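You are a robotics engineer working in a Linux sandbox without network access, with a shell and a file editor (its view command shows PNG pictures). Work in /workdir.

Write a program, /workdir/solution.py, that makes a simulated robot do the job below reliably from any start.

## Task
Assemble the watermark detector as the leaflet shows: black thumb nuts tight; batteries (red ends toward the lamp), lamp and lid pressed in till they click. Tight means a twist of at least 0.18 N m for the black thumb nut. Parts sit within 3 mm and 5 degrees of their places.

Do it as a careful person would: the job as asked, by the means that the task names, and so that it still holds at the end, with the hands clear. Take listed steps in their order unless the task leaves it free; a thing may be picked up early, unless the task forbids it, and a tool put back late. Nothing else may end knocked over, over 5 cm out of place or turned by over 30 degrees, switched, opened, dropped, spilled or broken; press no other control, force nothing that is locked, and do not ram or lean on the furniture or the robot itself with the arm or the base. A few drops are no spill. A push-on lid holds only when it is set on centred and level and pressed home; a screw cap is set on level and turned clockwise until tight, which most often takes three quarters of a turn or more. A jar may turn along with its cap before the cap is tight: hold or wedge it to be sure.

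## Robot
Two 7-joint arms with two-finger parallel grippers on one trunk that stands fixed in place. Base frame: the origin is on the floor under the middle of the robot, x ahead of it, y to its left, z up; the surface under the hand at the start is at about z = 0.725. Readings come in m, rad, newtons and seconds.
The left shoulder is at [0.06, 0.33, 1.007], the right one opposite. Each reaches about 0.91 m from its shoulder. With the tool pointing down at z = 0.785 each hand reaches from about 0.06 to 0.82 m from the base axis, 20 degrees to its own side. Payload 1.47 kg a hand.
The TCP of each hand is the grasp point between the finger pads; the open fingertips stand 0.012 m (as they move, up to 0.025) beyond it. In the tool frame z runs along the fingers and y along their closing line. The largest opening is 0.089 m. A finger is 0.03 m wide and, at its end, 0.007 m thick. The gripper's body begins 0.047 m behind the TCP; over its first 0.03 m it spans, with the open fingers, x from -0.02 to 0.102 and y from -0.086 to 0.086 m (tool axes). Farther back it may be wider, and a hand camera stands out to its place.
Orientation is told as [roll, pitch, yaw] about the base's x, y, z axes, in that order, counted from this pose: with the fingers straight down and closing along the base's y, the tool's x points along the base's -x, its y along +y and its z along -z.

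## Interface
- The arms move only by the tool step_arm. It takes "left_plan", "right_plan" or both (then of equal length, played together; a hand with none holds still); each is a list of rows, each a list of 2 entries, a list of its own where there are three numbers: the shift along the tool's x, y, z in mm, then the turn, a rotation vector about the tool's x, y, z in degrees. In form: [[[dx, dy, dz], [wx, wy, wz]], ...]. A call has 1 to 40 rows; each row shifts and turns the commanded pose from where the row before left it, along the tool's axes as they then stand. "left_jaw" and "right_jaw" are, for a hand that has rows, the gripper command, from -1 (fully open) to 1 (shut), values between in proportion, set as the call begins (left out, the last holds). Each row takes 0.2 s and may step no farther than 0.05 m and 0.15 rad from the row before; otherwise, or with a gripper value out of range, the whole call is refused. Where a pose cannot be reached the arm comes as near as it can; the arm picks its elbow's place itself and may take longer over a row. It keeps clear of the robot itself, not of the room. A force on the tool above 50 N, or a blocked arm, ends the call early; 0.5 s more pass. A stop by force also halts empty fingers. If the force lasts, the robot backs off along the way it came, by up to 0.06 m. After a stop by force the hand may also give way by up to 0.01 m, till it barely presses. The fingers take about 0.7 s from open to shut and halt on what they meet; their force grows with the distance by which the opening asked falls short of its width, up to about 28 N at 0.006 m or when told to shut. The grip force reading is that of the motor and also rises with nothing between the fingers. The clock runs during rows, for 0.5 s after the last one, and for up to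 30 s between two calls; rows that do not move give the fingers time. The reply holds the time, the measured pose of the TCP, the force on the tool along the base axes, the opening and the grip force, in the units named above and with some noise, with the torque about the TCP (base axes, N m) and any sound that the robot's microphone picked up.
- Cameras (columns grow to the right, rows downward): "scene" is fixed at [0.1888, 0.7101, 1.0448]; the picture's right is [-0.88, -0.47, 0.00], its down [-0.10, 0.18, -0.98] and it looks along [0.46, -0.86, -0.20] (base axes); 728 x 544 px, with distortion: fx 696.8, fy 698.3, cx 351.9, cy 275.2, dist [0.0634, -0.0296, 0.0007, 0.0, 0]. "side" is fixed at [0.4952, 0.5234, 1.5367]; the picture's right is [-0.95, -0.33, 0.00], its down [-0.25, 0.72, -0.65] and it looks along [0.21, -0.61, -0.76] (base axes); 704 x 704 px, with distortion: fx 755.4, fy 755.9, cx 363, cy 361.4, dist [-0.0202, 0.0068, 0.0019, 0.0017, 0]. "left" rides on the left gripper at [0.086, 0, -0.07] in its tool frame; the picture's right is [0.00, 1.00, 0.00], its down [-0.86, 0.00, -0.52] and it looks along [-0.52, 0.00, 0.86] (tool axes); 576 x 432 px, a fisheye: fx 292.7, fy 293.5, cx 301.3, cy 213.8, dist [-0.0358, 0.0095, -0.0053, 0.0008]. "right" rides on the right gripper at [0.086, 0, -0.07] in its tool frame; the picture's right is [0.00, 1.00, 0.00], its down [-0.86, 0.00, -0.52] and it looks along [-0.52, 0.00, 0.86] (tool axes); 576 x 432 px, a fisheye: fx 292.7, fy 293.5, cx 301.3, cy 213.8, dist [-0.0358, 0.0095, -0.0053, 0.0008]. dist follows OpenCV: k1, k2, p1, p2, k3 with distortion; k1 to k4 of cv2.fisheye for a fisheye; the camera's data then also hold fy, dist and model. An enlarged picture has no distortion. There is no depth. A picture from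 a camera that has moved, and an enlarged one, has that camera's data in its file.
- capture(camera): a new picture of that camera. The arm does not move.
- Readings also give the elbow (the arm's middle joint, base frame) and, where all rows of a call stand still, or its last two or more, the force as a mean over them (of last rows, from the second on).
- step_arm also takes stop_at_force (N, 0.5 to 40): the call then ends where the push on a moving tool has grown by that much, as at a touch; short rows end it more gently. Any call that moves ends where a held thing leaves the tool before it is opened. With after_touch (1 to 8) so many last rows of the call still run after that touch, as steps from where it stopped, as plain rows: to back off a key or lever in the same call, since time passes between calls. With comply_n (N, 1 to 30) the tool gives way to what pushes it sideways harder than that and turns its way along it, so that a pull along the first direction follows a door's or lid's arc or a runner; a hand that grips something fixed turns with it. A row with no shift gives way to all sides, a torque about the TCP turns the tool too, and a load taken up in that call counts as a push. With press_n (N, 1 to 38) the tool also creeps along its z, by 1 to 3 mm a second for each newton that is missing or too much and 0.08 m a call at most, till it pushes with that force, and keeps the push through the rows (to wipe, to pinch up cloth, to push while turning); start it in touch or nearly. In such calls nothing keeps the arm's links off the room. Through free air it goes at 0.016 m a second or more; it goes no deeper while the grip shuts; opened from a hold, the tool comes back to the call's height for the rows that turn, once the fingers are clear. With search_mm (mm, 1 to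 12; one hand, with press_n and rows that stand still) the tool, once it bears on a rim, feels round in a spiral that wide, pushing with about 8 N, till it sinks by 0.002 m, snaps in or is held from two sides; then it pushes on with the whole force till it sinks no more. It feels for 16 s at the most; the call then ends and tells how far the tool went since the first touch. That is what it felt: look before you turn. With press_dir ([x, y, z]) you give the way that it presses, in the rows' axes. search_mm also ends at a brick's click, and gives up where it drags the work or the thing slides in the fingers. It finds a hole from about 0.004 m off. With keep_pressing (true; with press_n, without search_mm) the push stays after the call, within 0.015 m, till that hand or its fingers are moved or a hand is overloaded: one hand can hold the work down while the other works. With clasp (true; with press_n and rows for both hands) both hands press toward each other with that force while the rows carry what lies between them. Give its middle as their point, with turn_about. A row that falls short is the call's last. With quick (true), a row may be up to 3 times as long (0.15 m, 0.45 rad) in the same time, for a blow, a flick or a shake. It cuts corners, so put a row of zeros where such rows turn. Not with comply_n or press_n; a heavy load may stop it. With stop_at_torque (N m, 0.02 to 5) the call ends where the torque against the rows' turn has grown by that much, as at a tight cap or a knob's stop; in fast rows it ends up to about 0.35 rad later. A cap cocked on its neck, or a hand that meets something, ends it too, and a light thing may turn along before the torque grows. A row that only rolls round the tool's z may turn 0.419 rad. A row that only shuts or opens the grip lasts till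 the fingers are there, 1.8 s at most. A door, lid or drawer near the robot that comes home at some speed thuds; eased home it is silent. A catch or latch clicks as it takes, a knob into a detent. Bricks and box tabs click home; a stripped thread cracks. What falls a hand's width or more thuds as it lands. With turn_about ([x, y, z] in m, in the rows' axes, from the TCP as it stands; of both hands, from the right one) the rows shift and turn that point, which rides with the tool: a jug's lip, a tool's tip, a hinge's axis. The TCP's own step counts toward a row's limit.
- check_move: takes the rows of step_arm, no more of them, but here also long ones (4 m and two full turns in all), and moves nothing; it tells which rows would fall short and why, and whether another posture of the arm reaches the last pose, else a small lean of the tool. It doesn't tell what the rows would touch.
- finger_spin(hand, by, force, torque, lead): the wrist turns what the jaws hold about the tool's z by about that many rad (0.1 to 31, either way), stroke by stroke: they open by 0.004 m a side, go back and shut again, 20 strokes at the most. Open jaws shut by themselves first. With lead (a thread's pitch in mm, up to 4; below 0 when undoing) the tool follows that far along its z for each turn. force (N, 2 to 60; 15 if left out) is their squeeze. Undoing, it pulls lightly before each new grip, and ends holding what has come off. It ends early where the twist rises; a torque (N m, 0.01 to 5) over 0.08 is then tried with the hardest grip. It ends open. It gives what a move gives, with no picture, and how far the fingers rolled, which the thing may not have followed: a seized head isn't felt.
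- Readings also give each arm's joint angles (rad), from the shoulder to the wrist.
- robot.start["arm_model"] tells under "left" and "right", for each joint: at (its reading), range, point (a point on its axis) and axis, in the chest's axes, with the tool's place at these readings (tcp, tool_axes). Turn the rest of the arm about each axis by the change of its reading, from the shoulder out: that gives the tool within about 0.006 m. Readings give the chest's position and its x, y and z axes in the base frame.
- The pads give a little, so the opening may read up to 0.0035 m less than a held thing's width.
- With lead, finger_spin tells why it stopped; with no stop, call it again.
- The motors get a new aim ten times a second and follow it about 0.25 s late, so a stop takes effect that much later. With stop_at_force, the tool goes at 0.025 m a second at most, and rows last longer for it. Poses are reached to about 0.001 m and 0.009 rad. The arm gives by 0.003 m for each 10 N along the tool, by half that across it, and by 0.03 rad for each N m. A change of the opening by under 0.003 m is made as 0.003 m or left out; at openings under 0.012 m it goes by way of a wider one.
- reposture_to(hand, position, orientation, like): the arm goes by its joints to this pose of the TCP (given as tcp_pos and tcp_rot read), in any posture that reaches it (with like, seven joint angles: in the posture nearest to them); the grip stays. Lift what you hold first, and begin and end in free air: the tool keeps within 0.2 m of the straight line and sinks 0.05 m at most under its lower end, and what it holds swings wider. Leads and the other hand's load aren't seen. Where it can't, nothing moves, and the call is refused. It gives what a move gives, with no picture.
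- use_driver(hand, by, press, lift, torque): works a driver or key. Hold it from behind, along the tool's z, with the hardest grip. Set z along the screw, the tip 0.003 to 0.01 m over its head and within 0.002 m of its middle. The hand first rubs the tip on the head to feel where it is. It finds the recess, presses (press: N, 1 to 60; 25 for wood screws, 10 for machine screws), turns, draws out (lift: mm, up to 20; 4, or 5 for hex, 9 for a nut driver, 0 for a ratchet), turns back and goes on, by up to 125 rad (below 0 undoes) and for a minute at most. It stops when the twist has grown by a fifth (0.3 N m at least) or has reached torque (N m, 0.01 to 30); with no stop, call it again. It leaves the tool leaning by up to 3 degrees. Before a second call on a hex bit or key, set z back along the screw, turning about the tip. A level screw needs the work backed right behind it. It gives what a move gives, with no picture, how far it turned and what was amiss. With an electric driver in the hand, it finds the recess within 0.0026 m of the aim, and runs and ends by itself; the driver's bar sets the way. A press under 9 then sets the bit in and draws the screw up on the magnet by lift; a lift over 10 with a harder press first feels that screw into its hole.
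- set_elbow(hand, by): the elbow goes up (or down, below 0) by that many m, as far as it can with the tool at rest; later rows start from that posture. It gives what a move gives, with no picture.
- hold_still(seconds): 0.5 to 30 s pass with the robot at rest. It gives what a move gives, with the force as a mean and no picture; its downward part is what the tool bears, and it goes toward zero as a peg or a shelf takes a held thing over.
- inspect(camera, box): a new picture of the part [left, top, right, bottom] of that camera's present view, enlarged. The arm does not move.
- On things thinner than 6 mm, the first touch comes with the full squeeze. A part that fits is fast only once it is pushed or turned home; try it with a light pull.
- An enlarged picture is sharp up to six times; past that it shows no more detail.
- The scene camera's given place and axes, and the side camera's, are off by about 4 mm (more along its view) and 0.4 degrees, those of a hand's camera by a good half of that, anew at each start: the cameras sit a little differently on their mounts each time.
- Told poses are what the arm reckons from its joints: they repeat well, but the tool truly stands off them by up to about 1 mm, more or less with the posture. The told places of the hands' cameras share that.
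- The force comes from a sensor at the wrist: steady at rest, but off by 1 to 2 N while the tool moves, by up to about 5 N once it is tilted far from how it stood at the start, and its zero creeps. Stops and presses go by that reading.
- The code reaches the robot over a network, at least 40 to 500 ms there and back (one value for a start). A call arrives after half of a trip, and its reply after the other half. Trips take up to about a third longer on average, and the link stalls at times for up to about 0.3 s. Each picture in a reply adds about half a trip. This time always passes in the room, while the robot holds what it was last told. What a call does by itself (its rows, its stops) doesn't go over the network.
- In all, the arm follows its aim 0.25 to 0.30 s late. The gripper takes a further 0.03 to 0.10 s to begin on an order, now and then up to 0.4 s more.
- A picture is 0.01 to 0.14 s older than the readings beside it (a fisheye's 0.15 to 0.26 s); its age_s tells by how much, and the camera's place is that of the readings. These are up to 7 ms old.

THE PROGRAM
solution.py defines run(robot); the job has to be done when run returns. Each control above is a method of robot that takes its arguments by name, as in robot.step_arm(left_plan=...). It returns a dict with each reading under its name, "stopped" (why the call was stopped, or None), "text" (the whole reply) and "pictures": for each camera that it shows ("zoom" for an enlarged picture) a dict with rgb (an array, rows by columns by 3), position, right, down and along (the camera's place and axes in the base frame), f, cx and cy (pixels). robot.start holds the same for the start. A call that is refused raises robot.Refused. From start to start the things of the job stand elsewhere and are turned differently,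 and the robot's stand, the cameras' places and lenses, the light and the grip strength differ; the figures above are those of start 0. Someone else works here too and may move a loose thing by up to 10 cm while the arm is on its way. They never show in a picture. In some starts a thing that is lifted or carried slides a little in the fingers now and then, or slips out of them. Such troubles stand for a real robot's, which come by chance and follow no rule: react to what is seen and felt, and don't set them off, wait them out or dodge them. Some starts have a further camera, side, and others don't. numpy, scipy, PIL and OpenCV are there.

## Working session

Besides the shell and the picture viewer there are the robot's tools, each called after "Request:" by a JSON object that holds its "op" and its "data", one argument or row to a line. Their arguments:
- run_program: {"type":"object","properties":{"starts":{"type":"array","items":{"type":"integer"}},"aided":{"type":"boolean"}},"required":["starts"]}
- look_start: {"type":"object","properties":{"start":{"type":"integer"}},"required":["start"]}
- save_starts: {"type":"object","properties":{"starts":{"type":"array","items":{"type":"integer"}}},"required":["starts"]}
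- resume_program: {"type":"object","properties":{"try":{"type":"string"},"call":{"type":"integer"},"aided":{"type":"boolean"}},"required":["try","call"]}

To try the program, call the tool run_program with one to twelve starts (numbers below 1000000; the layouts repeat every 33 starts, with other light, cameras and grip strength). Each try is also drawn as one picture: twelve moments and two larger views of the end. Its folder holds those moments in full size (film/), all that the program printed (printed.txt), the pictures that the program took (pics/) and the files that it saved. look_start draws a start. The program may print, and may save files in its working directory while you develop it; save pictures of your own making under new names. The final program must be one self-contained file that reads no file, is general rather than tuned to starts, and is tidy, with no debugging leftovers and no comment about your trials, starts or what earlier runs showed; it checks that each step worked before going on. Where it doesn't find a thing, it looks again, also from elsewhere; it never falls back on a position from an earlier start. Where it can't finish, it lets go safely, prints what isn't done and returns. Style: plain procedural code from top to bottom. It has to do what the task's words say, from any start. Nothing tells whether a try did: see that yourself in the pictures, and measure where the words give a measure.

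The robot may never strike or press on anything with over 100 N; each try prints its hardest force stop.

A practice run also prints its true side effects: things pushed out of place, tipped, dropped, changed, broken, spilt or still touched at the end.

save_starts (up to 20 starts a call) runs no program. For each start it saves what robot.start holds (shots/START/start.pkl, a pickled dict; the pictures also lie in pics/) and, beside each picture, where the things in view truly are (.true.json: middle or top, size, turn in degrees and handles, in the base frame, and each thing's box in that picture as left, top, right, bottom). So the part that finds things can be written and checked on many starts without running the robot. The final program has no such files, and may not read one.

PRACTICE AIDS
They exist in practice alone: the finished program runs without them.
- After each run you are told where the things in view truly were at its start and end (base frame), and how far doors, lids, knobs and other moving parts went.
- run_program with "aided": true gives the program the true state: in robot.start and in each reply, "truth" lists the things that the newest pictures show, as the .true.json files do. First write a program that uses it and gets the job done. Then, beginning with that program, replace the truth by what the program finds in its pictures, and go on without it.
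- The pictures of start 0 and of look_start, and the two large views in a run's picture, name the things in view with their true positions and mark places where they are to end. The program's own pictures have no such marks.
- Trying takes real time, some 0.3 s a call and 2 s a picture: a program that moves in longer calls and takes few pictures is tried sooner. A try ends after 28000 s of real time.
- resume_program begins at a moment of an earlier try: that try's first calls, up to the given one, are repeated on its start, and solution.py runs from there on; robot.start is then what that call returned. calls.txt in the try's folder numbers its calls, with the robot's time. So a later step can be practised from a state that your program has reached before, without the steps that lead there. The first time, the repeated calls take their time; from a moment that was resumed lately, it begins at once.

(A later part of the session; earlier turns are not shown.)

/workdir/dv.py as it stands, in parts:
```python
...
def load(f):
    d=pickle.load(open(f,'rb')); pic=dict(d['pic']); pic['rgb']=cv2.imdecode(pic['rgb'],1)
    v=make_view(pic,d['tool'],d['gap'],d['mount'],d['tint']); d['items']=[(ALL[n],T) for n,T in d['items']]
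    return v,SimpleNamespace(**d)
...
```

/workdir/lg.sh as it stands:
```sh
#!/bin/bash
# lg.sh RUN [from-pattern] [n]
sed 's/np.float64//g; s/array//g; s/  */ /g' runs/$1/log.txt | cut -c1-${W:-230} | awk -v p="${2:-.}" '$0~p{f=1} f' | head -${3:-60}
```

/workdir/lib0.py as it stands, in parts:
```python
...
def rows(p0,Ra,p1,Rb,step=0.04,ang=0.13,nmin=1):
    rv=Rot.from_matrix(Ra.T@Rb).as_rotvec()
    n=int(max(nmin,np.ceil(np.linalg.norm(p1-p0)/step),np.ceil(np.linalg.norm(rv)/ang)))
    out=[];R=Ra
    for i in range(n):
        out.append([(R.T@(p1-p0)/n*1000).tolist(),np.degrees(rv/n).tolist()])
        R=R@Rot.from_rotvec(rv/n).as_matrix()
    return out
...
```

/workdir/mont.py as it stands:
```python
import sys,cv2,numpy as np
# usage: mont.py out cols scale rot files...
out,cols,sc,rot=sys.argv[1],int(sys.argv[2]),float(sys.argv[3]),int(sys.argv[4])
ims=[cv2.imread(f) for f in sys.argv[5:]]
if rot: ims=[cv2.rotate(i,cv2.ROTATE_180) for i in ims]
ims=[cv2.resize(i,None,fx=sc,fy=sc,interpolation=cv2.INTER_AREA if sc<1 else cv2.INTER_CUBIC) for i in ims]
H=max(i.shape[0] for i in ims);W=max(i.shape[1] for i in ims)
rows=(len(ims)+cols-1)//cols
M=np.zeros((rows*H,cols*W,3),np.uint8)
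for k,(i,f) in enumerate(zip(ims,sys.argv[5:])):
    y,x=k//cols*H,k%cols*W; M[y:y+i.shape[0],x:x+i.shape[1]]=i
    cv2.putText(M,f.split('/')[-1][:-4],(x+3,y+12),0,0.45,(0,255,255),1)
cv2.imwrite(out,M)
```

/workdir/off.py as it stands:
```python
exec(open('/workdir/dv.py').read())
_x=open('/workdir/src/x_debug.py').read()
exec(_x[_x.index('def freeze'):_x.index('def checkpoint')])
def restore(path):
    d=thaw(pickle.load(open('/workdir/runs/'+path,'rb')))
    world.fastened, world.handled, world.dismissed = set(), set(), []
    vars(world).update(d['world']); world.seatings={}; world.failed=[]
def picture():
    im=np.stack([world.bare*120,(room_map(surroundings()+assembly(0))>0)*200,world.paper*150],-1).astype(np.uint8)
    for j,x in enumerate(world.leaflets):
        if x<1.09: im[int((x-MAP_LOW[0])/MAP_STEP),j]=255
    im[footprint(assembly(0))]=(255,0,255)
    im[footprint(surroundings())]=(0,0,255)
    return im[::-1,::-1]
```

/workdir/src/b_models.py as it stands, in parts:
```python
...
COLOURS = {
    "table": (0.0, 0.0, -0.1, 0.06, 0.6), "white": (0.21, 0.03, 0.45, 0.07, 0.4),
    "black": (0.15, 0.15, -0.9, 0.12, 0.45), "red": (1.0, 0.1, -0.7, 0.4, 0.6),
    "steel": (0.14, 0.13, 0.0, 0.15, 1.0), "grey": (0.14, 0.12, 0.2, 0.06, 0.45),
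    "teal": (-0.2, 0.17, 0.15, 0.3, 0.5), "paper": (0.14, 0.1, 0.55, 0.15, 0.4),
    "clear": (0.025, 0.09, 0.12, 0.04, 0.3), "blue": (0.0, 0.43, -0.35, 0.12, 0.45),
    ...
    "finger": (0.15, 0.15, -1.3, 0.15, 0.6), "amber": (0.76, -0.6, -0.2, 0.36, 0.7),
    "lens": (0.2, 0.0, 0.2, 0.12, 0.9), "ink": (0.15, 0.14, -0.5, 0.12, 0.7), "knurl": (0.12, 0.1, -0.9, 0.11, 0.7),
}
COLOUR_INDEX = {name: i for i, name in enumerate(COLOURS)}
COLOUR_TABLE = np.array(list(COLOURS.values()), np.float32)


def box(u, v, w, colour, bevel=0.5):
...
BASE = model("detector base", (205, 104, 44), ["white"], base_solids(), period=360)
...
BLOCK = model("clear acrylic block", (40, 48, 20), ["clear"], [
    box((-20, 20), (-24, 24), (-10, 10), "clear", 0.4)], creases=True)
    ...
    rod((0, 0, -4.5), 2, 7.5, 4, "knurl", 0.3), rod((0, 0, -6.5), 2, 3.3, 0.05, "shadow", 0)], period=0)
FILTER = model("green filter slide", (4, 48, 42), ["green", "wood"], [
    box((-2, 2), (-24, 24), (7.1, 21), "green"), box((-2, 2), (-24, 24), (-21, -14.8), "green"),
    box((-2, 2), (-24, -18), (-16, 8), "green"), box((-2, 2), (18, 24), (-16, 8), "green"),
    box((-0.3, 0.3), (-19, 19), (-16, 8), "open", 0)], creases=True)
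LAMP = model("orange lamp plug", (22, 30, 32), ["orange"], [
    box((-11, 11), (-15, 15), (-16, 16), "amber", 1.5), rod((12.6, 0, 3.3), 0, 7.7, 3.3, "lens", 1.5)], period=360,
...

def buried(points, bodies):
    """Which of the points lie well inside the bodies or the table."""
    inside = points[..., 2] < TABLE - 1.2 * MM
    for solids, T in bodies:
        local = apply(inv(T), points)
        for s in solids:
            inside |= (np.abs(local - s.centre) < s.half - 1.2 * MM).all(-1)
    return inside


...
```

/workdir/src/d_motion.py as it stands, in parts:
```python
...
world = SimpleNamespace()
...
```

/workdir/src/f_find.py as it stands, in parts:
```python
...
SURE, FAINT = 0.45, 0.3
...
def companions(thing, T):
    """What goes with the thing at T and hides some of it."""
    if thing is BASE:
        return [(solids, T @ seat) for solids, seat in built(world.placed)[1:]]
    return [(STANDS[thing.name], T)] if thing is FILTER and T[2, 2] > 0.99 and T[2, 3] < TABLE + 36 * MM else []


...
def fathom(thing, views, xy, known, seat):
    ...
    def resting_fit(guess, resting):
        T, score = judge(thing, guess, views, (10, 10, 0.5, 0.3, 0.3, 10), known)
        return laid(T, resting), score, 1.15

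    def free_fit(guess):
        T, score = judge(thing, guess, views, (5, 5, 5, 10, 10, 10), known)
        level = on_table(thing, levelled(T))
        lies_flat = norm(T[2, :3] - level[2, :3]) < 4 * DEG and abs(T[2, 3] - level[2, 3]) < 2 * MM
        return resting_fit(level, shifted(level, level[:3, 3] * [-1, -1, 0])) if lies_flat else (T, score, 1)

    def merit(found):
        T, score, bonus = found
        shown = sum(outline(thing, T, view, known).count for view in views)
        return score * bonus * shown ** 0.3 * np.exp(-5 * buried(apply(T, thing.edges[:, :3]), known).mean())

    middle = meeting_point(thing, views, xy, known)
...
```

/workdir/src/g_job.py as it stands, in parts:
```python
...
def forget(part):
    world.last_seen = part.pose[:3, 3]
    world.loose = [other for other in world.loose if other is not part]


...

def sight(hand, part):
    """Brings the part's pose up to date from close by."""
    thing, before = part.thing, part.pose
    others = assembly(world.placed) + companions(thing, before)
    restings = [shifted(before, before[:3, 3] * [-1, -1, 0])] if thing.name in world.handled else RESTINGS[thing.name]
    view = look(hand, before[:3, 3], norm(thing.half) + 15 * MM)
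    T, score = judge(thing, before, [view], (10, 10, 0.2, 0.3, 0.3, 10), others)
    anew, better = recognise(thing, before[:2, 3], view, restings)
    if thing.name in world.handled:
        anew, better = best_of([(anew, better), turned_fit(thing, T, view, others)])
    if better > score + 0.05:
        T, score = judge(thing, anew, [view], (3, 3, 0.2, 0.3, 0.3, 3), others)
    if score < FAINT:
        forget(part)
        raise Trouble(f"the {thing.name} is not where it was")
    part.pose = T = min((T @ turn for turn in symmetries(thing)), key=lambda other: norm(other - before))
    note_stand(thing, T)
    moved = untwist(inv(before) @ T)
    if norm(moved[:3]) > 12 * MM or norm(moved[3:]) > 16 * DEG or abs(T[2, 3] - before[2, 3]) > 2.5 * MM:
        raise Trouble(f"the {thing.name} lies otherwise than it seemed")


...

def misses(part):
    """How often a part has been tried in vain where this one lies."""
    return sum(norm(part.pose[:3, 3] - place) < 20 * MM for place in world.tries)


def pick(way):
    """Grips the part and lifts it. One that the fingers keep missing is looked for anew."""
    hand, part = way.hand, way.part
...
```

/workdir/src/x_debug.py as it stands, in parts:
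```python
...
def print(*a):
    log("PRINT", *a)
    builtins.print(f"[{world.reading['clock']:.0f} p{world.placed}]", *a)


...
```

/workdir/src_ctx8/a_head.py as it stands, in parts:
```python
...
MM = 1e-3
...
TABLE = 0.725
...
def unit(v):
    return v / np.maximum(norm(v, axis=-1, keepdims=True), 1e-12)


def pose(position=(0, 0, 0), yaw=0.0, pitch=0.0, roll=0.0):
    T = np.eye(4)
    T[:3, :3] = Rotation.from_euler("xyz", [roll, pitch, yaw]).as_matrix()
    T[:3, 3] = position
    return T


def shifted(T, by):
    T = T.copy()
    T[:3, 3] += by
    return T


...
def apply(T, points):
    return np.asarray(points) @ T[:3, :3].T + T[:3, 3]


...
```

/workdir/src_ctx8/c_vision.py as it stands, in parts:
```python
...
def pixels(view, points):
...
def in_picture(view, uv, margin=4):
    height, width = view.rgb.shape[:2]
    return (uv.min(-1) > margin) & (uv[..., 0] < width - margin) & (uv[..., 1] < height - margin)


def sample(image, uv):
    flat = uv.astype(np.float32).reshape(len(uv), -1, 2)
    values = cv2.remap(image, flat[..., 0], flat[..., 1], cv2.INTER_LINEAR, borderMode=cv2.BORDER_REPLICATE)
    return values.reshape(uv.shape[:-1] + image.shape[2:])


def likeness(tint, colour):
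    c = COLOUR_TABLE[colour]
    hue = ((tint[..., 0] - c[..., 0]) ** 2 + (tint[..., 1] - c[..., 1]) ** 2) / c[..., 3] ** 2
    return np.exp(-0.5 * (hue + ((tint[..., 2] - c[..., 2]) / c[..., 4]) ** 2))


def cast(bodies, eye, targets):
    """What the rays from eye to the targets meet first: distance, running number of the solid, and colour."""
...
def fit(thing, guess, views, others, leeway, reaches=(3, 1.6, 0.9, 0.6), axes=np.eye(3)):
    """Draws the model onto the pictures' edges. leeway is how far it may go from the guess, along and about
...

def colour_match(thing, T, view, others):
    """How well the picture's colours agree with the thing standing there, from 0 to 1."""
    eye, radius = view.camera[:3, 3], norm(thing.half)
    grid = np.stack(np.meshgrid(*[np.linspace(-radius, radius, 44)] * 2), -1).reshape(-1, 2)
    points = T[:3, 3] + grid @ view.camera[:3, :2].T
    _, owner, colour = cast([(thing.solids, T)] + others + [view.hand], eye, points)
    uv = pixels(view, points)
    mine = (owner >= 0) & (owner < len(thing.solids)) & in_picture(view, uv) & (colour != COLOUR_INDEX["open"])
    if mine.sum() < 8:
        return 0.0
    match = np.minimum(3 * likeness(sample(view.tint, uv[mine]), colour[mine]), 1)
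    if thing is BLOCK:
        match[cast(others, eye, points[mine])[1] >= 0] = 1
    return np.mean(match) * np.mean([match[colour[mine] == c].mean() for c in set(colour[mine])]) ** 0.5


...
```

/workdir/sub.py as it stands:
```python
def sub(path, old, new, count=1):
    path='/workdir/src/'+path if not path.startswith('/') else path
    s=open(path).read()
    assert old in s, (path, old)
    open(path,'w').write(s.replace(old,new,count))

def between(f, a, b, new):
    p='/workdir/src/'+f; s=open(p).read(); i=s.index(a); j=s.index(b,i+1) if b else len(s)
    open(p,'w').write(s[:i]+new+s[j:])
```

```bash
cd /workdir; W=220 ./lg.sh 036_start157 "STEP 0" 45
```

```text
[43 #32] STEP 0 stamp plate
[43 #32] CHECKPOINT 0 call 32
[43 #32] way ('right', (0.58), 'w', 40, 'grip', ([ -0. , 0. , 21.39, 127.29, -127.29, 0. ]), 'part', ([ 558.45, -160.23, 729. ]), 'goal', None)
[71 #40] calibrated right ['right'] [-0.63 0.57 0.73 -0.21 -0.09 -0.05]
[79 #42] sight v026_sight stamp plate [0.88 0.89] at [ 558.75 -157.65 729.5 ] 93 base None
[87 #46] closed tcp [ 558.9 -157.6 750.8] F [0.1, 0.3, 0.1] T [-0.03, 0.02, 0.0] gap 0.04 gf 27.4 j7 0.38
[92 #48] play right 16 {} tcp [653. -71.7 871.5] F [0.6, 0.2, 0.0] T [-0.04, 0.09, 0.0] gap 0.0 gf 22.1 j7 0.57 ['stopped in row 12 (right hand): the held thing left the tool; the commanded pose is now the measured one']
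[92 #48] PRINT Trouble: the right hand was stopped on its way (stopped in row 12 (right hand): the held thing left the tool; the commanded pose is now the measured one)
[96 #51] STEP 0 stamp plate
[100 #53] wide v027_wide
[100 #53] calibrated right ['right'] [-0.63 0.57 0.73 -0.21 -0.09 -0.05]
[108 #57] fathom ['v028_fathom', 'v029_fathom'] stamp plate [ 555.2 -103.9] score 0.7321 (([ 553.2, -109.5, 729. ]), 'up', ([-0., -0., -1.]), 'heading', -6)
[108 #57] FOUND stamp plate [ 553.2 -109.5 729. ] -6
[108 #57] way ('right', (41.28), 'w', 40, 'grip', ([ 0. , 10.33, -22.43, 46.73, 46.73, -80.93]), 'part', ([ 553.2, -109.5, 729. ]), 'goal', (([545., 5.]), 180))
[108 #57] calibrated right ['right'] [-0.63 0.57 0.73 -0.21 -0.09 -0.05]
[133 #60] sight v030_sight stamp plate [0.5 1. 0.42 1. 0.03 0.01 0.5 ] at [ 552.55 -108.37 726.81] -6 base None
[140 #64] closed tcp [ 551.3 -118.6 751.6] F [0.0, 0.1, 0.2] T [-0.02, 0.08, 0.0] gap 0.04 gf 28.0 j7 -2.57
[156 #68] play right 12 {'stop_at_force': 4} tcp [545.3 -17.7 758.5] F [0.4, 0.1, 0.6] T [-0.01, 0.1, 0.02] gap 0.04 gf 27.5 j7 1.32 ['stopped in row 12 (right hand): the force on the tool changed by as much as was asked
[156 #68] lowered True (0.035, 4, 0.003) tcp [545.3 -17.7 758.5] F [0.4, 0.1, 0.6] T [-0.01, 0.1, 0.02] gap 0.04 gf 27.5 j7 1.32 
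[159 #70] way ('left', (7.77), 'w', 40, 'grip', ([ 0. , 10.33, 22.43, 90.74, -90.74, 52.39]), 'part', ([545.37, 4.94, 749. ]), 'goal', (([ 540., -155.]), 0))
[188 #79] calibrated left ['right', 'left'] [-0.65 -1.31 -3.01 -0.35 -0.06 0.18]
[199 #82] sight FAILED v031_sight stamp plate [0.09 0.09 0.07 0.07 0.09 0.02 0.01] at [545.91 5.09 749.28] 179 base None
[199 #82] PRINT Trouble: the stamp plate is not where it was
[205 #85] STEP 0 stamp plate
[211 #87] wide v032_wide
[211 #87] calibrated left ['right', 'left'] [-0.65 -1.31 -3.01 -0.35 -0.06 0.18]
[220 #91] fathom ['v033_fathom', 'v034_fathom'] stamp plate [537.87 -7.56] score 0.2706 (([545.92, 4.48, 749. ]), 'up', ([ 0., -1., 0.]), 'heading', -1)
[220 #91] calibrated left ['right', 'left'] [-0.65 -1.31 -3.01 -0.35 -0.06 0.18]
[246 #95] fathom ['v035_fathom', 'v036_fathom'] stamp plate [815.37 199.94] score 0.3192 (([818.4 , 190.9 , 746.19]), 'up', ([-0.02, 0.86, -0.51]), 'heading', 82)
[246 #95] calibrated left ['right', 'left'] [-0.65 -1.31 -3.01 -0.35 -0.06 0.18]
[272 #99] fathom ['v037_fathom', 'v038_fathom'] stamp plate [652.68 -70.45] score 0.0859 (([651.97, -70.3 , 746.25]), 'up', ([0.06, 0.13, 0.99]), 'heading', -97)
[288 #101] wide v039_wide
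[288 #101] calibrated left ['right', 'left'] [-0.65 -1.31 -3.01 -0.35 -0.06 0.18]
[296 #105] fathom ['v040_fathom', 'v041_fathom'] stamp plate [522.87 4.94] score 0.0447 (([520.67, -3.75, 729. ]), 'up', ([0., 0., 1.]), 'heading', -1)
[296 #105] calibrated left ['right', 'left'] [-0.65 -1.31 -3.01 -0.35 -0.06 0.18]
[319 #109] fathom ['v042_fathom', 'v043_fathom'] stamp plate [825.37 184.94] score 0.4157 (([848.25, 171.42, 790.86]), 'up', ([ 0.97, 0.18, -0.15]), 'heading', 27)
[319 #109] calibrated left ['right', 'left'] [-0.65 -1.31 -3.01 -0.35 -0.06 0.18]
[339 #113] fathom ['v044_fathom', 'v045_fathom'] stamp plate [652.68 -70.45] score 0.2169 (([654.58, -69.95, 752.77]), 'up', ([ 0.01, -0.22, -0.98]), 'heading', -95)
[356 #115] wide v046_wide
[356 #115] calibrated left ['right', 'left'] [-0.65 -1.31 -3.01 -0.35 -0.06 0.18]
[365 #119] fathom ['v047_fathom', 'v048_fathom'] stamp plate [545. -22.5] score 0.2255 (([545.58, 4.7 , 749. ]), 'up', ([ 0., -1., 0.]), 'heading', 179)
[386 #121] wide v049_wide
[386 #121] calibrated left ['right', 'left'] [-0.65 -1.31 -3.01 -0.35 -0.06 0.18]
[396 #125] fathom ['v050_fathom', 'v051_fathom'] stamp plate [790. 197.5] score 0.6364 (([830.08, 203.43, 758.53]), 'up', ([-0.47, -0.87, -0.18]), 'heading', -30)
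[396 #125] FOUND stamp plate [830.08 203.43 758.53] -30
```

```bash
cd /workdir; python3 mont.py /tmp/m.png 4 0.8 0 runs/036_start155/v067_sight.jpg runs/036_start155/v069_rec.jpg runs/036_start155/v081_fathom.jpg runs/036_start157/v028_fathom.jpg runs/036_start157/v030_sight.jpg runs/036_start157/v031_sight.jpg runs/036_start157/v033_fathom.jpg runs/036_start157/v034_fathom.jpg runs/036_start157/v047_fathom.jpg runs/036_start157/v048_fathom.jpg runs/036_start157/v050_fathom.jpg runs/036_start157/v051_fathom.jpg
```

```text
(no output)
```

View /tmp/m.png

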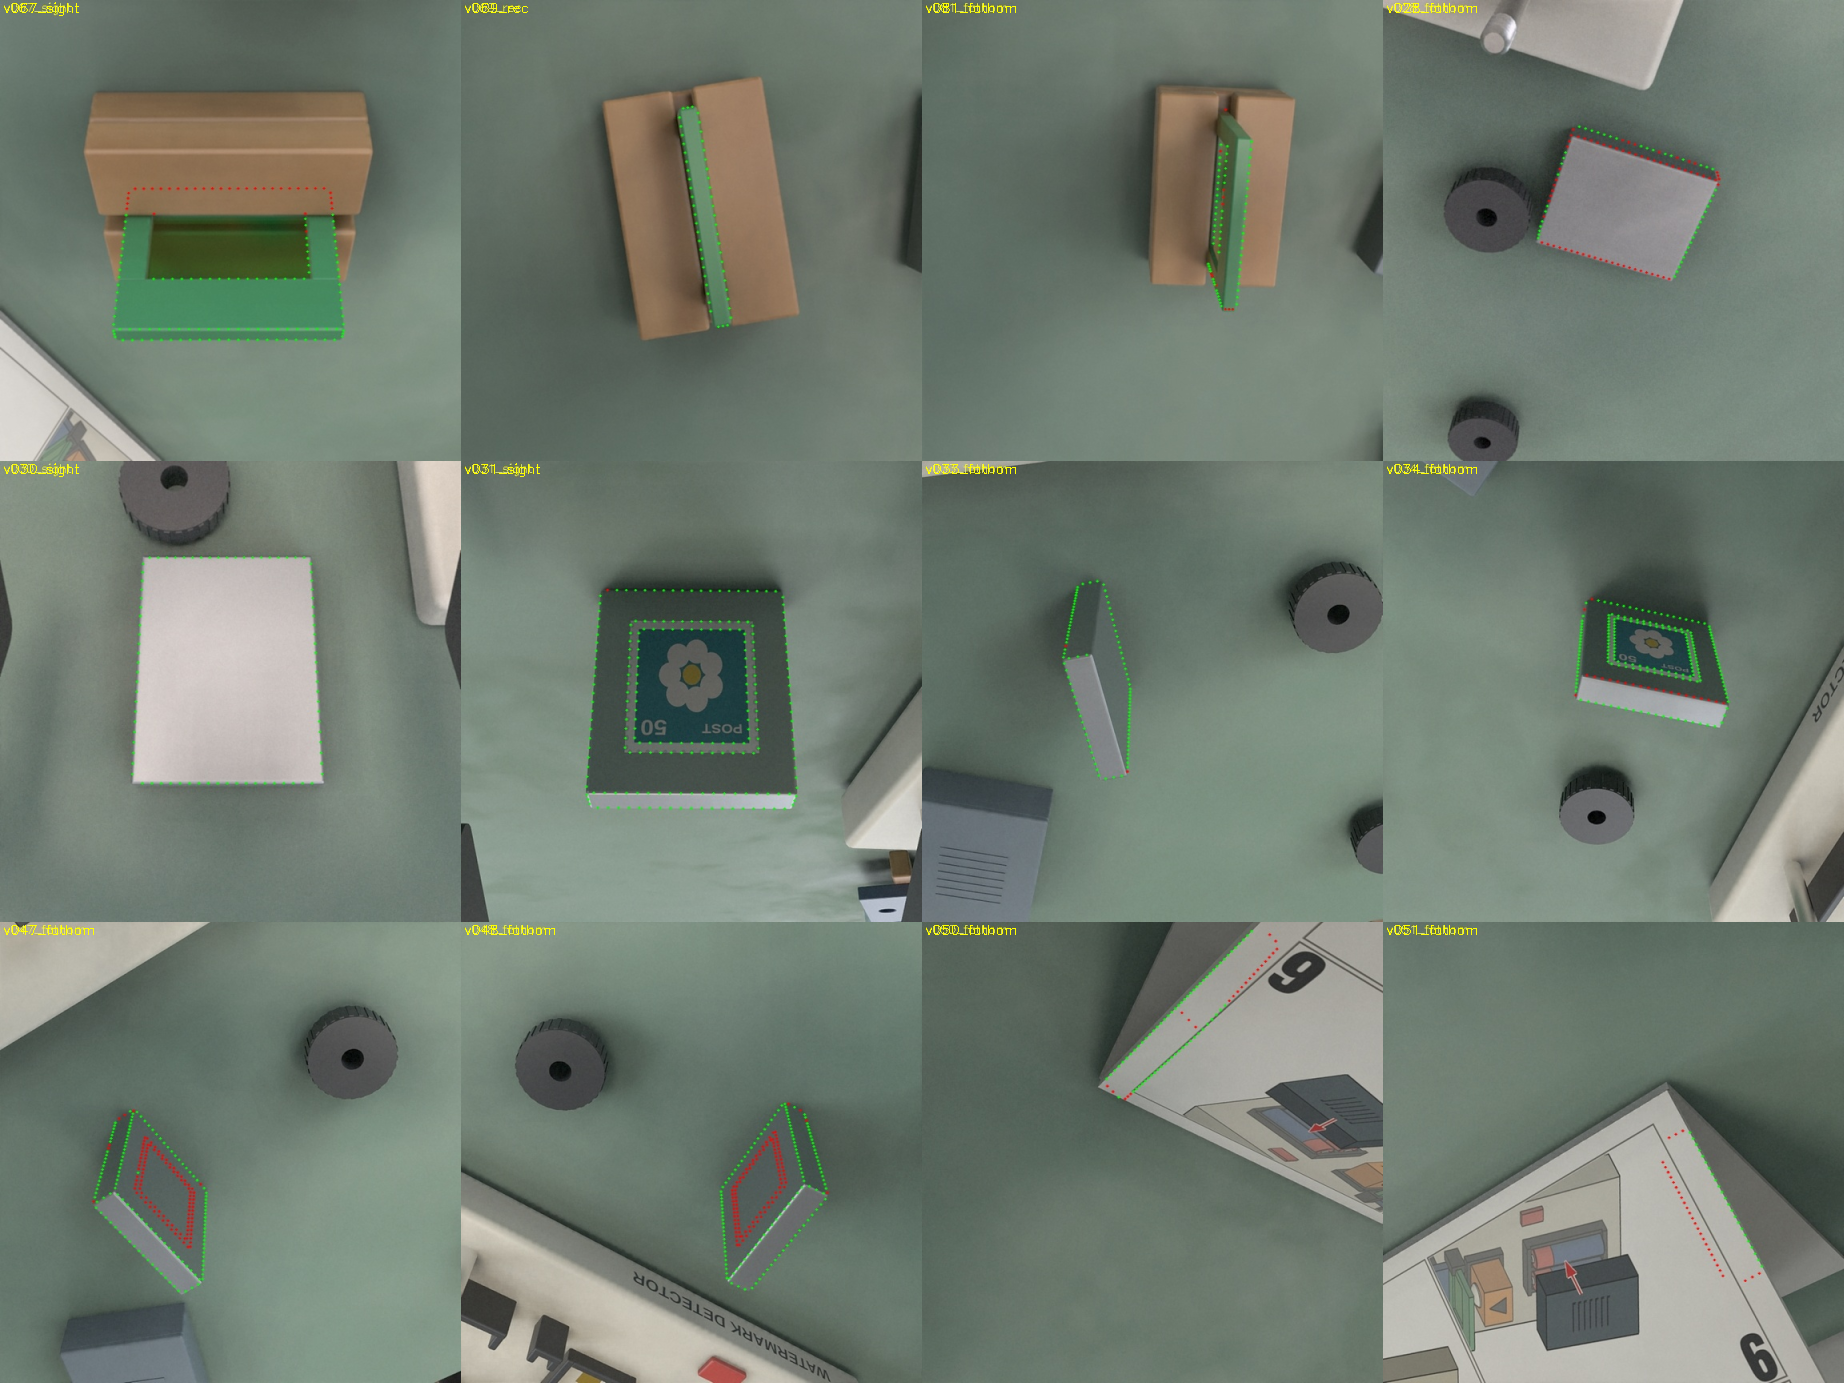

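```bash
cd /workdir; cat > t22.py <<'EOF'
exec(open('/workdir/off.py').read())
import collections
names=list(COLOURS); rows=[]
def normals(thing,T,pts,owner):
    loc=apply(inv(T),pts); out=np.zeros_like(loc)
    for i,s in enumerate(thing.solids):
        m=owner==i
        if not m.any(): continue
        q=loc[m]-s.centre; gap=np.abs(q)-s.half
        n=np.eye(3)[gap.argmax(1)]*np.sign(q)
        if s.axis is not None:
            rad=q*(1-np.eye(3)[s.axis]); side=gap[:,s.axis]<-1e-5
            n=np.where(side[:,None],unit(rad),np.eye(3)[s.axis]*np.sign(q))
        out[m]=n
    return out@T[:3,:3].T
for f in [f for r in sys.argv[1].split(',') for f in sorted(glob.glob(f'runs/{r}*/v*_*.pkl')) if '_sight' in f or '_fathom' in f]:
    v,d=load(f)
    if not d.items: continue
    th,T=d.items[0]
    others=companions(th,T)+([] if d.base is None else [(BASE.solids,d.base)])
    T2,share=fit(th,T,[v],others,(1,1,1,1,1,1),(1,0.6))
    if share<0.8 or th is BLOCK: continue
    eye=v.camera[:3,3]; r=norm(th.half)
    grid=np.stack(np.meshgrid(*[np.linspace(-r,r,60)]*2),-1).reshape(-1,2); pts=T2[:3,3]+grid@v.camera[:3,:2].T
    dep,own,col=cast([(th.solids,T2)]+others+[v.hand],eye,pts); uv=pixels(v,pts)
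    m=(own>=0)&(own<len(th.solids))&in_picture(v,uv)
    if m.sum()<20: continue
    hit=eye+unit(pts[m]-eye)*dep[m,None]; nz=normals(th,T2,hit,own[m])[:,2]; t=sample(v.tint,uv[m])
    for c in set(col[m]):
        for k,sel in (('top',nz>0.85),('side',np.abs(nz)<0.25)):
            s=sel&(col[m]==c)
            if s.sum()>60 and names[c]!='open': rows.append((names[c],k,np.median(t[s],0),f))
pickle.dump(rows,open('/tmp/shade.pkl','wb'))
g=collections.defaultdict(list)
for c,k,t,f in rows: g[c,k].append(t)
for (c,k),ts in sorted(g.items()):
    ts=np.array(ts); print(f'{c:7}{k:5}{len(ts):4} model',np.array(COLOURS[c]),'p5',np.percentile(ts,3,0),'med',np.median(ts,0),'p95',np.percentile(ts,97,0))
EOF
time python3 t22.py 026,030,031,032,033,034,036
```

```text
amber  side   78 model [ 0.76 -0.6  -0.2   0.36  0.7 ] p5 [ 0.55 -0.66 -0.95] med [ 0.69 -0.57 -0.35] p95 [ 0.74 -0.26  0.  ]
amber  top    78 model [ 0.76 -0.6  -0.2   0.36  0.7 ] p5 [ 0.43 -0.67 -0.12] med [ 0.71 -0.48  0.06] p95 [ 0.77 -0.09  0.3 ]
blue   side   14 model [ 0.    0.43 -0.35  0.12  0.45] p5 [-0.12  0.24 -1.06] med [-0.07  0.31 -0.66] p95 [-0.04  0.42 -0.55]
blue   top    63 model [ 0.    0.43 -0.35  0.12  0.45] p5 [-0.04  0.34 -0.5 ] med [-0.01  0.41 -0.43] p95 [ 0.05  0.45 -0.22]
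green  side   68 model [-0.3  -0.3  -0.15  0.17  0.5 ] p5 [-0.67 -0.4  -0.7 ] med [-0.46 -0.36 -0.33] p95 [-0.02 -0.2   0.22]
green  top    83 model [-0.3  -0.3  -0.15  0.17  0.5 ] p5 [-0.57 -0.33 -0.11] med [-0.41 -0.26  0.11] p95 [-0.19 -0.09  0.32]
grey   side   71 model [0.14 0.12 0.2  0.06 0.45] p5 [-0.04  0.01 -0.85] med [-0.01  0.04 -0.6 ] p95 [ 0.04  0.09 -0.39]
grey   top    75 model [0.14 0.12 0.2  0.06 0.45] p5 [ 0.15  0.11 -0.25] med [0.17 0.12 0.02] p95 [0.18 0.15 0.27]
ink    side    2 model [ 0.15  0.14 -0.5   0.12  0.7 ] p5 [ 0.09  0.16 -1.22] med [ 0.12  0.16 -1.11] p95 [ 0.15  0.16 -0.99]
ink    top    56 model [ 0.15  0.14 -0.5   0.12  0.7 ] p5 [ 0.14  0.11 -0.82] med [ 0.15  0.14 -0.57] p95 [ 0.17  0.16 -0.21]
knurl  side  135 model [ 0.12  0.1  -0.9   0.11  0.7 ] p5 [ 0.04  0.01 -1.45] med [ 0.08  0.1  -1.  ] p95 [ 0.12  0.14 -0.78]
knurl  top   137 model [ 0.12  0.1  -0.9   0.11  0.7 ] p5 [ 0.16  0.12 -0.89] med [ 0.17  0.14 -0.73] p95 [ 0.18  0.16 -0.31]
lens   side   30 model [0.2  0.   0.2  0.12 0.9 ] p5 [0.15 0.02 0.28] med [0.16 0.05 0.57] p95 [0.18 0.07 0.79]
lens   top     1 model [0.2  0.   0.2  0.12 0.9 ] p5 [0.18 0.08 0.74] med [0.18 0.08 0.74] p95 [0.18 0.08 0.74]
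navy   side   94 model [-0.05  0.5  -0.6   0.16  0.5 ] p5 [-0.24  0.3  -1.3 ] med [-0.02  0.4  -0.94] p95 [ 0.15  0.57 -0.57]
navy   top   116 model [-0.05  0.5  -0.6   0.16  0.5 ] p5 [-0.11  0.42 -0.56] med [-0.09  0.52 -0.45] p95 [-0.    0.55 -0.22]
paper  side    2 model [0.14 0.1  0.55 0.15 0.4 ] p5 [ 0.09  0.06 -0.37] med [ 0.09  0.07 -0.36] p95 [ 0.09  0.08 -0.35]
paper  top    70 model [0.14 0.1  0.55 0.15 0.4 ] p5 [0.16 0.1  0.44] med [0.18 0.1  0.59] p95 [0.18 0.12 0.67]
red    side    5 model [ 1.   0.1 -0.7  0.4  0.6] p5 [ 0.79 -0.04 -1.18] med [ 0.83 -0.02 -0.86] p95 [ 1.01  0.   -0.67]
red    top   116 model [ 1.   0.1 -0.7  0.4  0.6] p5 [ 0.87  0.03 -0.64] med [ 1.08  0.05 -0.52] p95 [ 1.18  0.07 -0.27]
shadow side    2 model [ 0.15  0.15 -1.5   0.3   0.9 ] p5 [ 0.17  0.16 -1.53] med [ 0.17  0.16 -1.51] p95 [ 0.18  0.17 -1.49]
shadow top   121 model [ 0.15  0.15 -1.5   0.3   0.9 ] p5 [ 0.05  0.03 -2.29] med [ 0.12  0.12 -1.97] p95 [ 0.15  0.16 -1.57]
slate  side   65 model [ 0.08  0.19 -0.1   0.06  0.45] p5 [ 0.    0.06 -1.08] med [ 0.02  0.16 -0.43] p95 [ 0.11  0.2  -0.09]
slate  top    63 model [ 0.08  0.19 -0.1   0.06  0.45] p5 [ 0.05  0.16 -0.52] med [ 0.07  0.19 -0.16] p95 [0.09 0.2  0.03]
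teal   side    2 model [-0.2   0.17  0.15  0.3   0.5 ] p5 [-0.54  0.15 -0.92] med [-0.47  0.15 -0.89] p95 [-0.41  0.16 -0.85]
teal   top    70 model [-0.2   0.17  0.15  0.3   0.5 ] p5 [-0.49  0.18 -0.1 ] med [-0.45  0.2  -0.  ] p95 [-0.31  0.21  0.08]
real	0m53.875s
user	0m52.617s
sys	0m0.432s
```

```bash
cd /workdir; cat > /tmp/e6.py <<'EOF'
from sub import *
between('c_vision.py','def colour_match(','''    if thing is BLOCK:
        match[''','''def colour_match(thing, T, view, others):
    """How well the picture's colours agree with the thing standing there, from 0 to 1. Its sides may be in shade."""
    eye, radius = view.camera[:3, 3], norm(thing.half)
    grid = np.stack(np.meshgrid(*[np.linspace(-radius, radius, 44)] * 2), -1).reshape(-1, 2)
    points = T[:3, 3] + grid @ view.camera[:3, :2].T
    depth, owner, colour = cast([(thing.solids, T)] + others + [view.hand], eye, points)
    uv = pixels(view, points)
    mine = (owner >= 0) & (owner < len(thing.solids)) & in_picture(view, uv) & (colour != COLOUR_INDEX["open"])
    if mine.sum() < 8:
        return 0.0
    height = np.minimum(depth, 1) * unit(points - eye)[:, 2]
    steep = np.hypot(*np.gradient(height.reshape(44, 44), radius / 22)).ravel() > 0.4
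    shades = np.multiply.outer(np.outer([0, 0.5, 1], steep[mine]), SHADE)
    match = np.minimum(3 * likeness(sample(view.tint, uv[mine]) - shades, colour[mine]).max(0), 1)
''')
sub('b_models.py','''COLOUR_TABLE = np.array(list(COLOURS.values()), np.float32)
''','''COLOUR_TABLE = np.array(list(COLOURS.values()), np.float32)
SHADE = np.array([-0.15, -0.08, -0.85])  # what an upright face, lit by the table alone, loses
''')
sub('b_models.py','''    "lens": (0.2, 0.0, 0.2, 0.12, 0.9), "ink": (0.15, 0.14, -0.5, 0.12, 0.7), "knurl": (0.12, 0.1, -0.9, 0.11, 0.7),
''','''    "lens": (0.2, 0.0, 0.2, 0.12, 0.9), "ink": (0.15, 0.14, -0.5, 0.12, 0.7), "knurl": (0.12, 0.1, -0.9, 0.11, 0.7),
    "emerald": (-0.4, -0.3, -0.05, 0.2, 0.5),
''')
s=open('/workdir/src/b_models.py').read()
i=s.index('FILTER = model'); j=s.index('LAMP = model')
s=s[:i]+s[i:j].replace('), "green")','), "emerald")')+s[j:]
open('/workdir/src/b_models.py','w').write(s)
sub('b_models.py','''def buried(points, bodies):
    """Which of the points lie well inside the bodies or the table."""
    inside = points[..., 2] < TABLE - 1.2 * MM
''','''def buried(points, bodies, depth=1.2 * MM):
    """Which of the points lie so deep inside the bodies."""
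    inside = np.zeros(points.shape[:-1], bool)
''')
sub('b_models.py','s.half - 1.2 * MM).all(-1)','s.half - depth).all(-1)')
sub('f_find.py','''        return resting_fit(level, shifted(level, level[:3, 3] * [-1, -1, 0])) if lies_flat else (T, score, 1)
''','''        if lies_flat:
            return resting_fit(level, shifted(level, level[:3, 3] * [-1, -1, 0]))
        propped_up = buried(apply(T, thing.edges[:, :3]), known, -4 * MM).any()
        return T, score * (1 if propped_up else 0.5), 1
''')
sub('f_find.py','''        return score * bonus * shown ** 0.3 * np.exp(-5 * buried(apply(T, thing.edges[:, :3]), known).mean())
''','''        points = apply(T, thing.edges[:, :3])
        sunk = buried(points, known) | (points[:, 2] < TABLE - 1.2 * MM)
        return score * bonus * shown ** 0.3 * np.exp(-5 * sunk.mean())
''')
sub('g_job.py','''def sight(hand, part):
    """Brings the part's pose up to date from close by."""''','''def misses(part):
    """How often a part has been tried where this one lies."""
    return sum(norm(part.pose[:3, 3] - place) < 20 * MM for place in world.tries)


def sight(hand, part):
    """Brings the part's pose up to date from close by; less is asked of one that has been found there again."""''')
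sub('g_job.py','''def misses(part):
    """How often a part has been tried in vain where this one lies."""
    return sum(norm(part.pose[:3, 3] - place) < 20 * MM for place in world.tries)


''','')
sub('g_job.py','''    if score < FAINT:
        forget(part)''','''    if score < FAINT / misses(part):
        forget(part)''')
EOF
PYTHONPATH=. python3 /tmp/e6.py; ./build.sh; sed -n '/^FILTER = model/,/^LAMP/p' src/b_models.py; grep -n "buried(" src/*.py | cut -c1-160; W=200 ./lg.sh 036_start154 "STEP 7" 75 | grep -vE "calibrated|CHECK" | head -32
```

```text
FILTER = model("green filter slide", (4, 48, 42), ["green", "wood"], [
    box((-2, 2), (-24, 24), (7.1, 21), "emerald"), box((-2, 2), (-24, 24), (-21, -14.8), "emerald"),
    box((-2, 2), (-24, -18), (-16, 8), "emerald"), box((-2, 2), (18, 24), (-16, 8), "emerald"),
    box((-0.3, 0.3), (-19, 19), (-16, 8), "open", 0)], creases=True)
LAMP = model("orange lamp plug", (22, 30, 32), ["orange"], [
src/b_models.py:180:def buried(points, bodies, depth=1.2 * MM):
src/e_plan.py:352:    costs = (60 * buried(swept, bodies + [([ABOVE_SWITCH], world.base)]).mean(2).max(1) + 10 * norm(shifts, axis=1)
src/f_find.py:91:        propped_up = buried(apply(T, thing.edges[:, :3]), known, -4 * MM).any()
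src/f_find.py:98:        sunk = buried(points, known) | (points[:, 2] < TABLE - 1.2 * MM)
[753 #446] STEP 7 battery
[753 #446] way ('left', (2.3), 'w', 50, 'grip', ([ 0. , -4.31, 22.73, 119.28, 119.28, -15.7 ]), 'part', ([619.99, 148.26, 736. ]), 'goal', None)
[761 #449] sight v084_sight battery [0.81 0.82 0.82] at [616.63 147.38 736.51] -127 base None
[766 #452] closed tcp [613.2 149.8 759.2] F [-0.1, -0.1, 0.1] T [-0.02, 0.0, -0.01] gap 0.05 gf 27.9 j7 0.17
[776 #455] measure v085_measure battery [0.82 0.81 0.82 0.35 0.5 ] at [ 496.53 -223.4 792.76] 6 base 0.94 held [-0.52 -0.09 0.45 0.08 0.29 -0.07] base [ 557.94 -205.85 724.92 6.03]
[778 #457] measure v086_measure battery [0.74 0.71 0.72 0.63 0.36] at [ 497.53 -222.02 772.87] 6 base 0.92 held [-0.57 -0.18 0.35 0.11 0.29 -0.08] base [ 557.89 -206.07 725.22 6.08]
[780 #459] measure v087_measure battery [0.53 0.6 0.61 0.32 0.18] at [ 497.26 -219.84 767.18] 6 base 0.89 held [ 0.92 -0.15 -1.51 0.07 0.45 -0.11] base [ 558.04 -206.14 724.98 6.03]
[785 #463] play left 5 {'stop_at_force': 5} tcp [ 498.5 -226.9 782.5] F [-0.6, 0.8, 0.0] T [0.04, -0.01, -0.01] gap 0.05 gf 28.0 j7 -2.38 ['stopped in row 5 (left hand): the force on the tool changed 
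[785 #463] lowered True (0.0094,) tcp [ 498.5 -226.9 782.5] F [-0.6, 0.8, 0.0] T [0.04, -0.01, -0.01] gap 0.05 gf 28.0 j7 -2.38 [-0.04 0.71 6.99 0.04 -0.02 0.1 ]
[787 #466] measure v088_measure battery [0.59 0.6 0.58 0.57 0.15] at [ 497.52 -222.66 766.33] 6 base 0.89 held [ 1.08 -0.66 -1.58 0.12 0.44 -0.22] base [ 557.74 -206.45 725.02 6.16]
[794 #471] play left 5 {'stop_at_force': 5} tcp [ 498.6 -227.5 782.7] F [-0.8, 0.8, 0.6] T [0.03, -0.03, 0.01] gap 0.05 gf 28.2 j7 -2.37 ['stopped in row 6 (left hand): the force on the tool changed b
[794 #471] lowered True (0.0094,) tcp [ 498.6 -227.5 782.7] F [-0.8, 0.8, 0.6] T [0.03, -0.03, 0.01] gap 0.05 gf 28.2 j7 -2.37 [-0.2 0.7 7.18 0.03 0.01 -0.22]
[796 #474] measure v089_measure battery [0.6 0.59 0.59 0.33 0.16] at [ 497.85 -223.01 765.53] 6 base 0.89 held [ 0.86 -0.28 -1.66 0.14 0.44 -0.26] base [ 557.99 -206.51 725.25 6.17]
[804 #480] play left 5 {'stop_at_force': 5} tcp [ 498.6 -227.8 782.5] F [-0.8, 1.0, 0.4] T [-0.01, -0.01, 0.03] gap 0.05 gf 28.1 j7 -2.37 ['stopped in row 6 (left hand): the force on the tool changed 
[804 #480] lowered True (0.0094,) tcp [ 498.6 -227.8 782.5] F [-0.8, 1.0, 0.4] T [-0.01, -0.01, 0.03] gap 0.05 gf 28.1 j7 -2.37 [-0.08 0.31 6.89 0.03 -0.02 -0.18]
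[806 #483] measure v090_measure battery [0.61 0.59 0.58 0.3 0.15] at [ 497.45 -222.34 766.19] 6 base 0.87 held [ 1.25 -0.49 -1.73 0.06 0.44 -0.18] base [ 558.03 -206.51 724.91 6.17]
[814 #490] play left 5 {'stop_at_force': 5} tcp [ 498.4 -227.8 782.4] F [0.1, 1.0, 0.4] T [0.02, 0.0, 0.0] gap 0.05 gf 27.5 j7 -2.38 ['stopped in row 6 (left hand): the force on the tool changed by as
[814 #490] lowered True (0.0094,) tcp [ 498.4 -227.8 782.4] F [0.1, 1.0, 0.4] T [0.02, 0.0, 0.0] gap 0.05 gf 27.5 j7 -2.38 [-0.53 0.72 7.09 0.03 -0.11 0.16]
[817 #493] measure v091_measure battery [0.59 0.59 0.59 0.58 0.14] at [ 498.47 -223.21 765.47] 6 base 0.89 held [ 1.61 -0.17 -1.73 0.09 0.44 -0.26] base [ 558.24 -206.4 724.8 6.22]
[820 #495] play left 5 {'stop_at_force': 5} tcp [ 498.9 -227.7 782.5] F [-0.9, 1.2, 0.6] T [0.02, -0.03, 0.01] gap 0.05 gf 27.7 j7 -2.38 ['stopped in row 5 (left hand): the force on the tool changed b
[820 #495] lowered True (0.0094,) tcp [ 498.9 -227.7 782.5] F [-0.9, 1.2, 0.6] T [0.02, -0.03, 0.01] gap 0.05 gf 27.7 j7 -2.38 [ 0.04 1.07 7.21 0.03 -0.07 0.25]
[822 #498] measure v092_measure battery [0.62 0.6 0.6 0.6 0.13] at [ 498.29 -223. 766.09] 6 base 0.89 held [ 1.47 -0.59 -1.79 0.09 0.43 -0.32] base [ 558.15 -206.26 725.07 6.26]
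[831 #505] play left 5 {'stop_at_force': 5} tcp [ 498.9 -229. 782.5] F [-0.9, 1.0, 0.5] T [-0.01, -0.04, 0.02] gap 0.05 gf 27.8 j7 -2.38 ['stopped in row 5 (left hand): the force on the tool changed b
[831 #505] lowered True (0.0094,) tcp [ 498.9 -229. 782.5] F [-0.9, 1.0, 0.5] T [-0.01, -0.04, 0.02] gap 0.05 gf 27.8 j7 -2.38 [-0.42 -0.35 7.05 0.25 -0.11 -0.06]
[833 #508] measure v093_measure battery [0.58 0.58 0.55 0.58 0.1 ] at [ 498.56 -224.27 765.51] 6 base 0.88 held [ 1.31 -0.5 -1.83 0.05 0.43 -0.31] base [ 557.96 -206.42 724.84 6.27]
[840 #514] play left 5 {'stop_at_force': 5} tcp [ 498.7 -227.3 782.5] F [-0.8, 1.1, 0.3] T [0.0, -0.06, 0.01] gap 0.05 gf 27.8 j7 -2.37 ['stopped in row 5 (left hand): the force on the tool changed by
[840 #514] lowered True (0.0094,) tcp [ 498.7 -227.3 782.5] F [-0.8, 1.1, 0.3] T [0.0, -0.06, 0.01] gap 0.05 gf 27.8 j7 -2.37 [-0.15 1.17 7.32 -0.26 -0.09 -0.03]
[843 #517] measure v094_measure battery [0.58 0.57 0.56 0.58 0.15] at [ 498.18 -223.17 765.34] 6 base 0.88 held [ 1.43 -0.27 -1.86 0.03 0.43 -0.33] base [ 558.24 -206.58 725.11 6.25]
[851 #524] play left 5 {'stop_at_force': 5} tcp [ 498.9 -229.2 782.7] F [-0.5, 1.0, 0.4] T [-0.01, 0.0, 0.0] gap 0.05 gf 27.7 j7 -2.37 ['stopped in row 5 (left hand): the force on the tool changed by 
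[851 #524] lowered True (0.0094,) tcp [ 498.9 -229.2 782.7] F [-0.5, 1.0, 0.4] T [-0.01, 0.0, 0.0] gap 0.05 gf 27.7 j7 -2.37 [-0.09 -0.34 7.27 0.02 -0.27 -0.22]
[854 #527] measure v095_measure battery [0.59 0.58 0.58 0.37 0.14] at [ 499.12 -223.36 765.99] 6 base 0.89 held [ 1.23 -0.56 -1.92 0. 0.43 -0.35] base [ 558.36 -206.58 725.11 6.33]
[861 #534] play left 5 {'stop_at_force': 5} tcp [ 500.4 -228.7 785.6] F [-0.7, -0.4, -0.1] T [-0.01, -0.01, 0.01] gap 0.05 gf 28.0 j7 -2.37 ['stopped in row 4 (left hand): the force on the tool change
```

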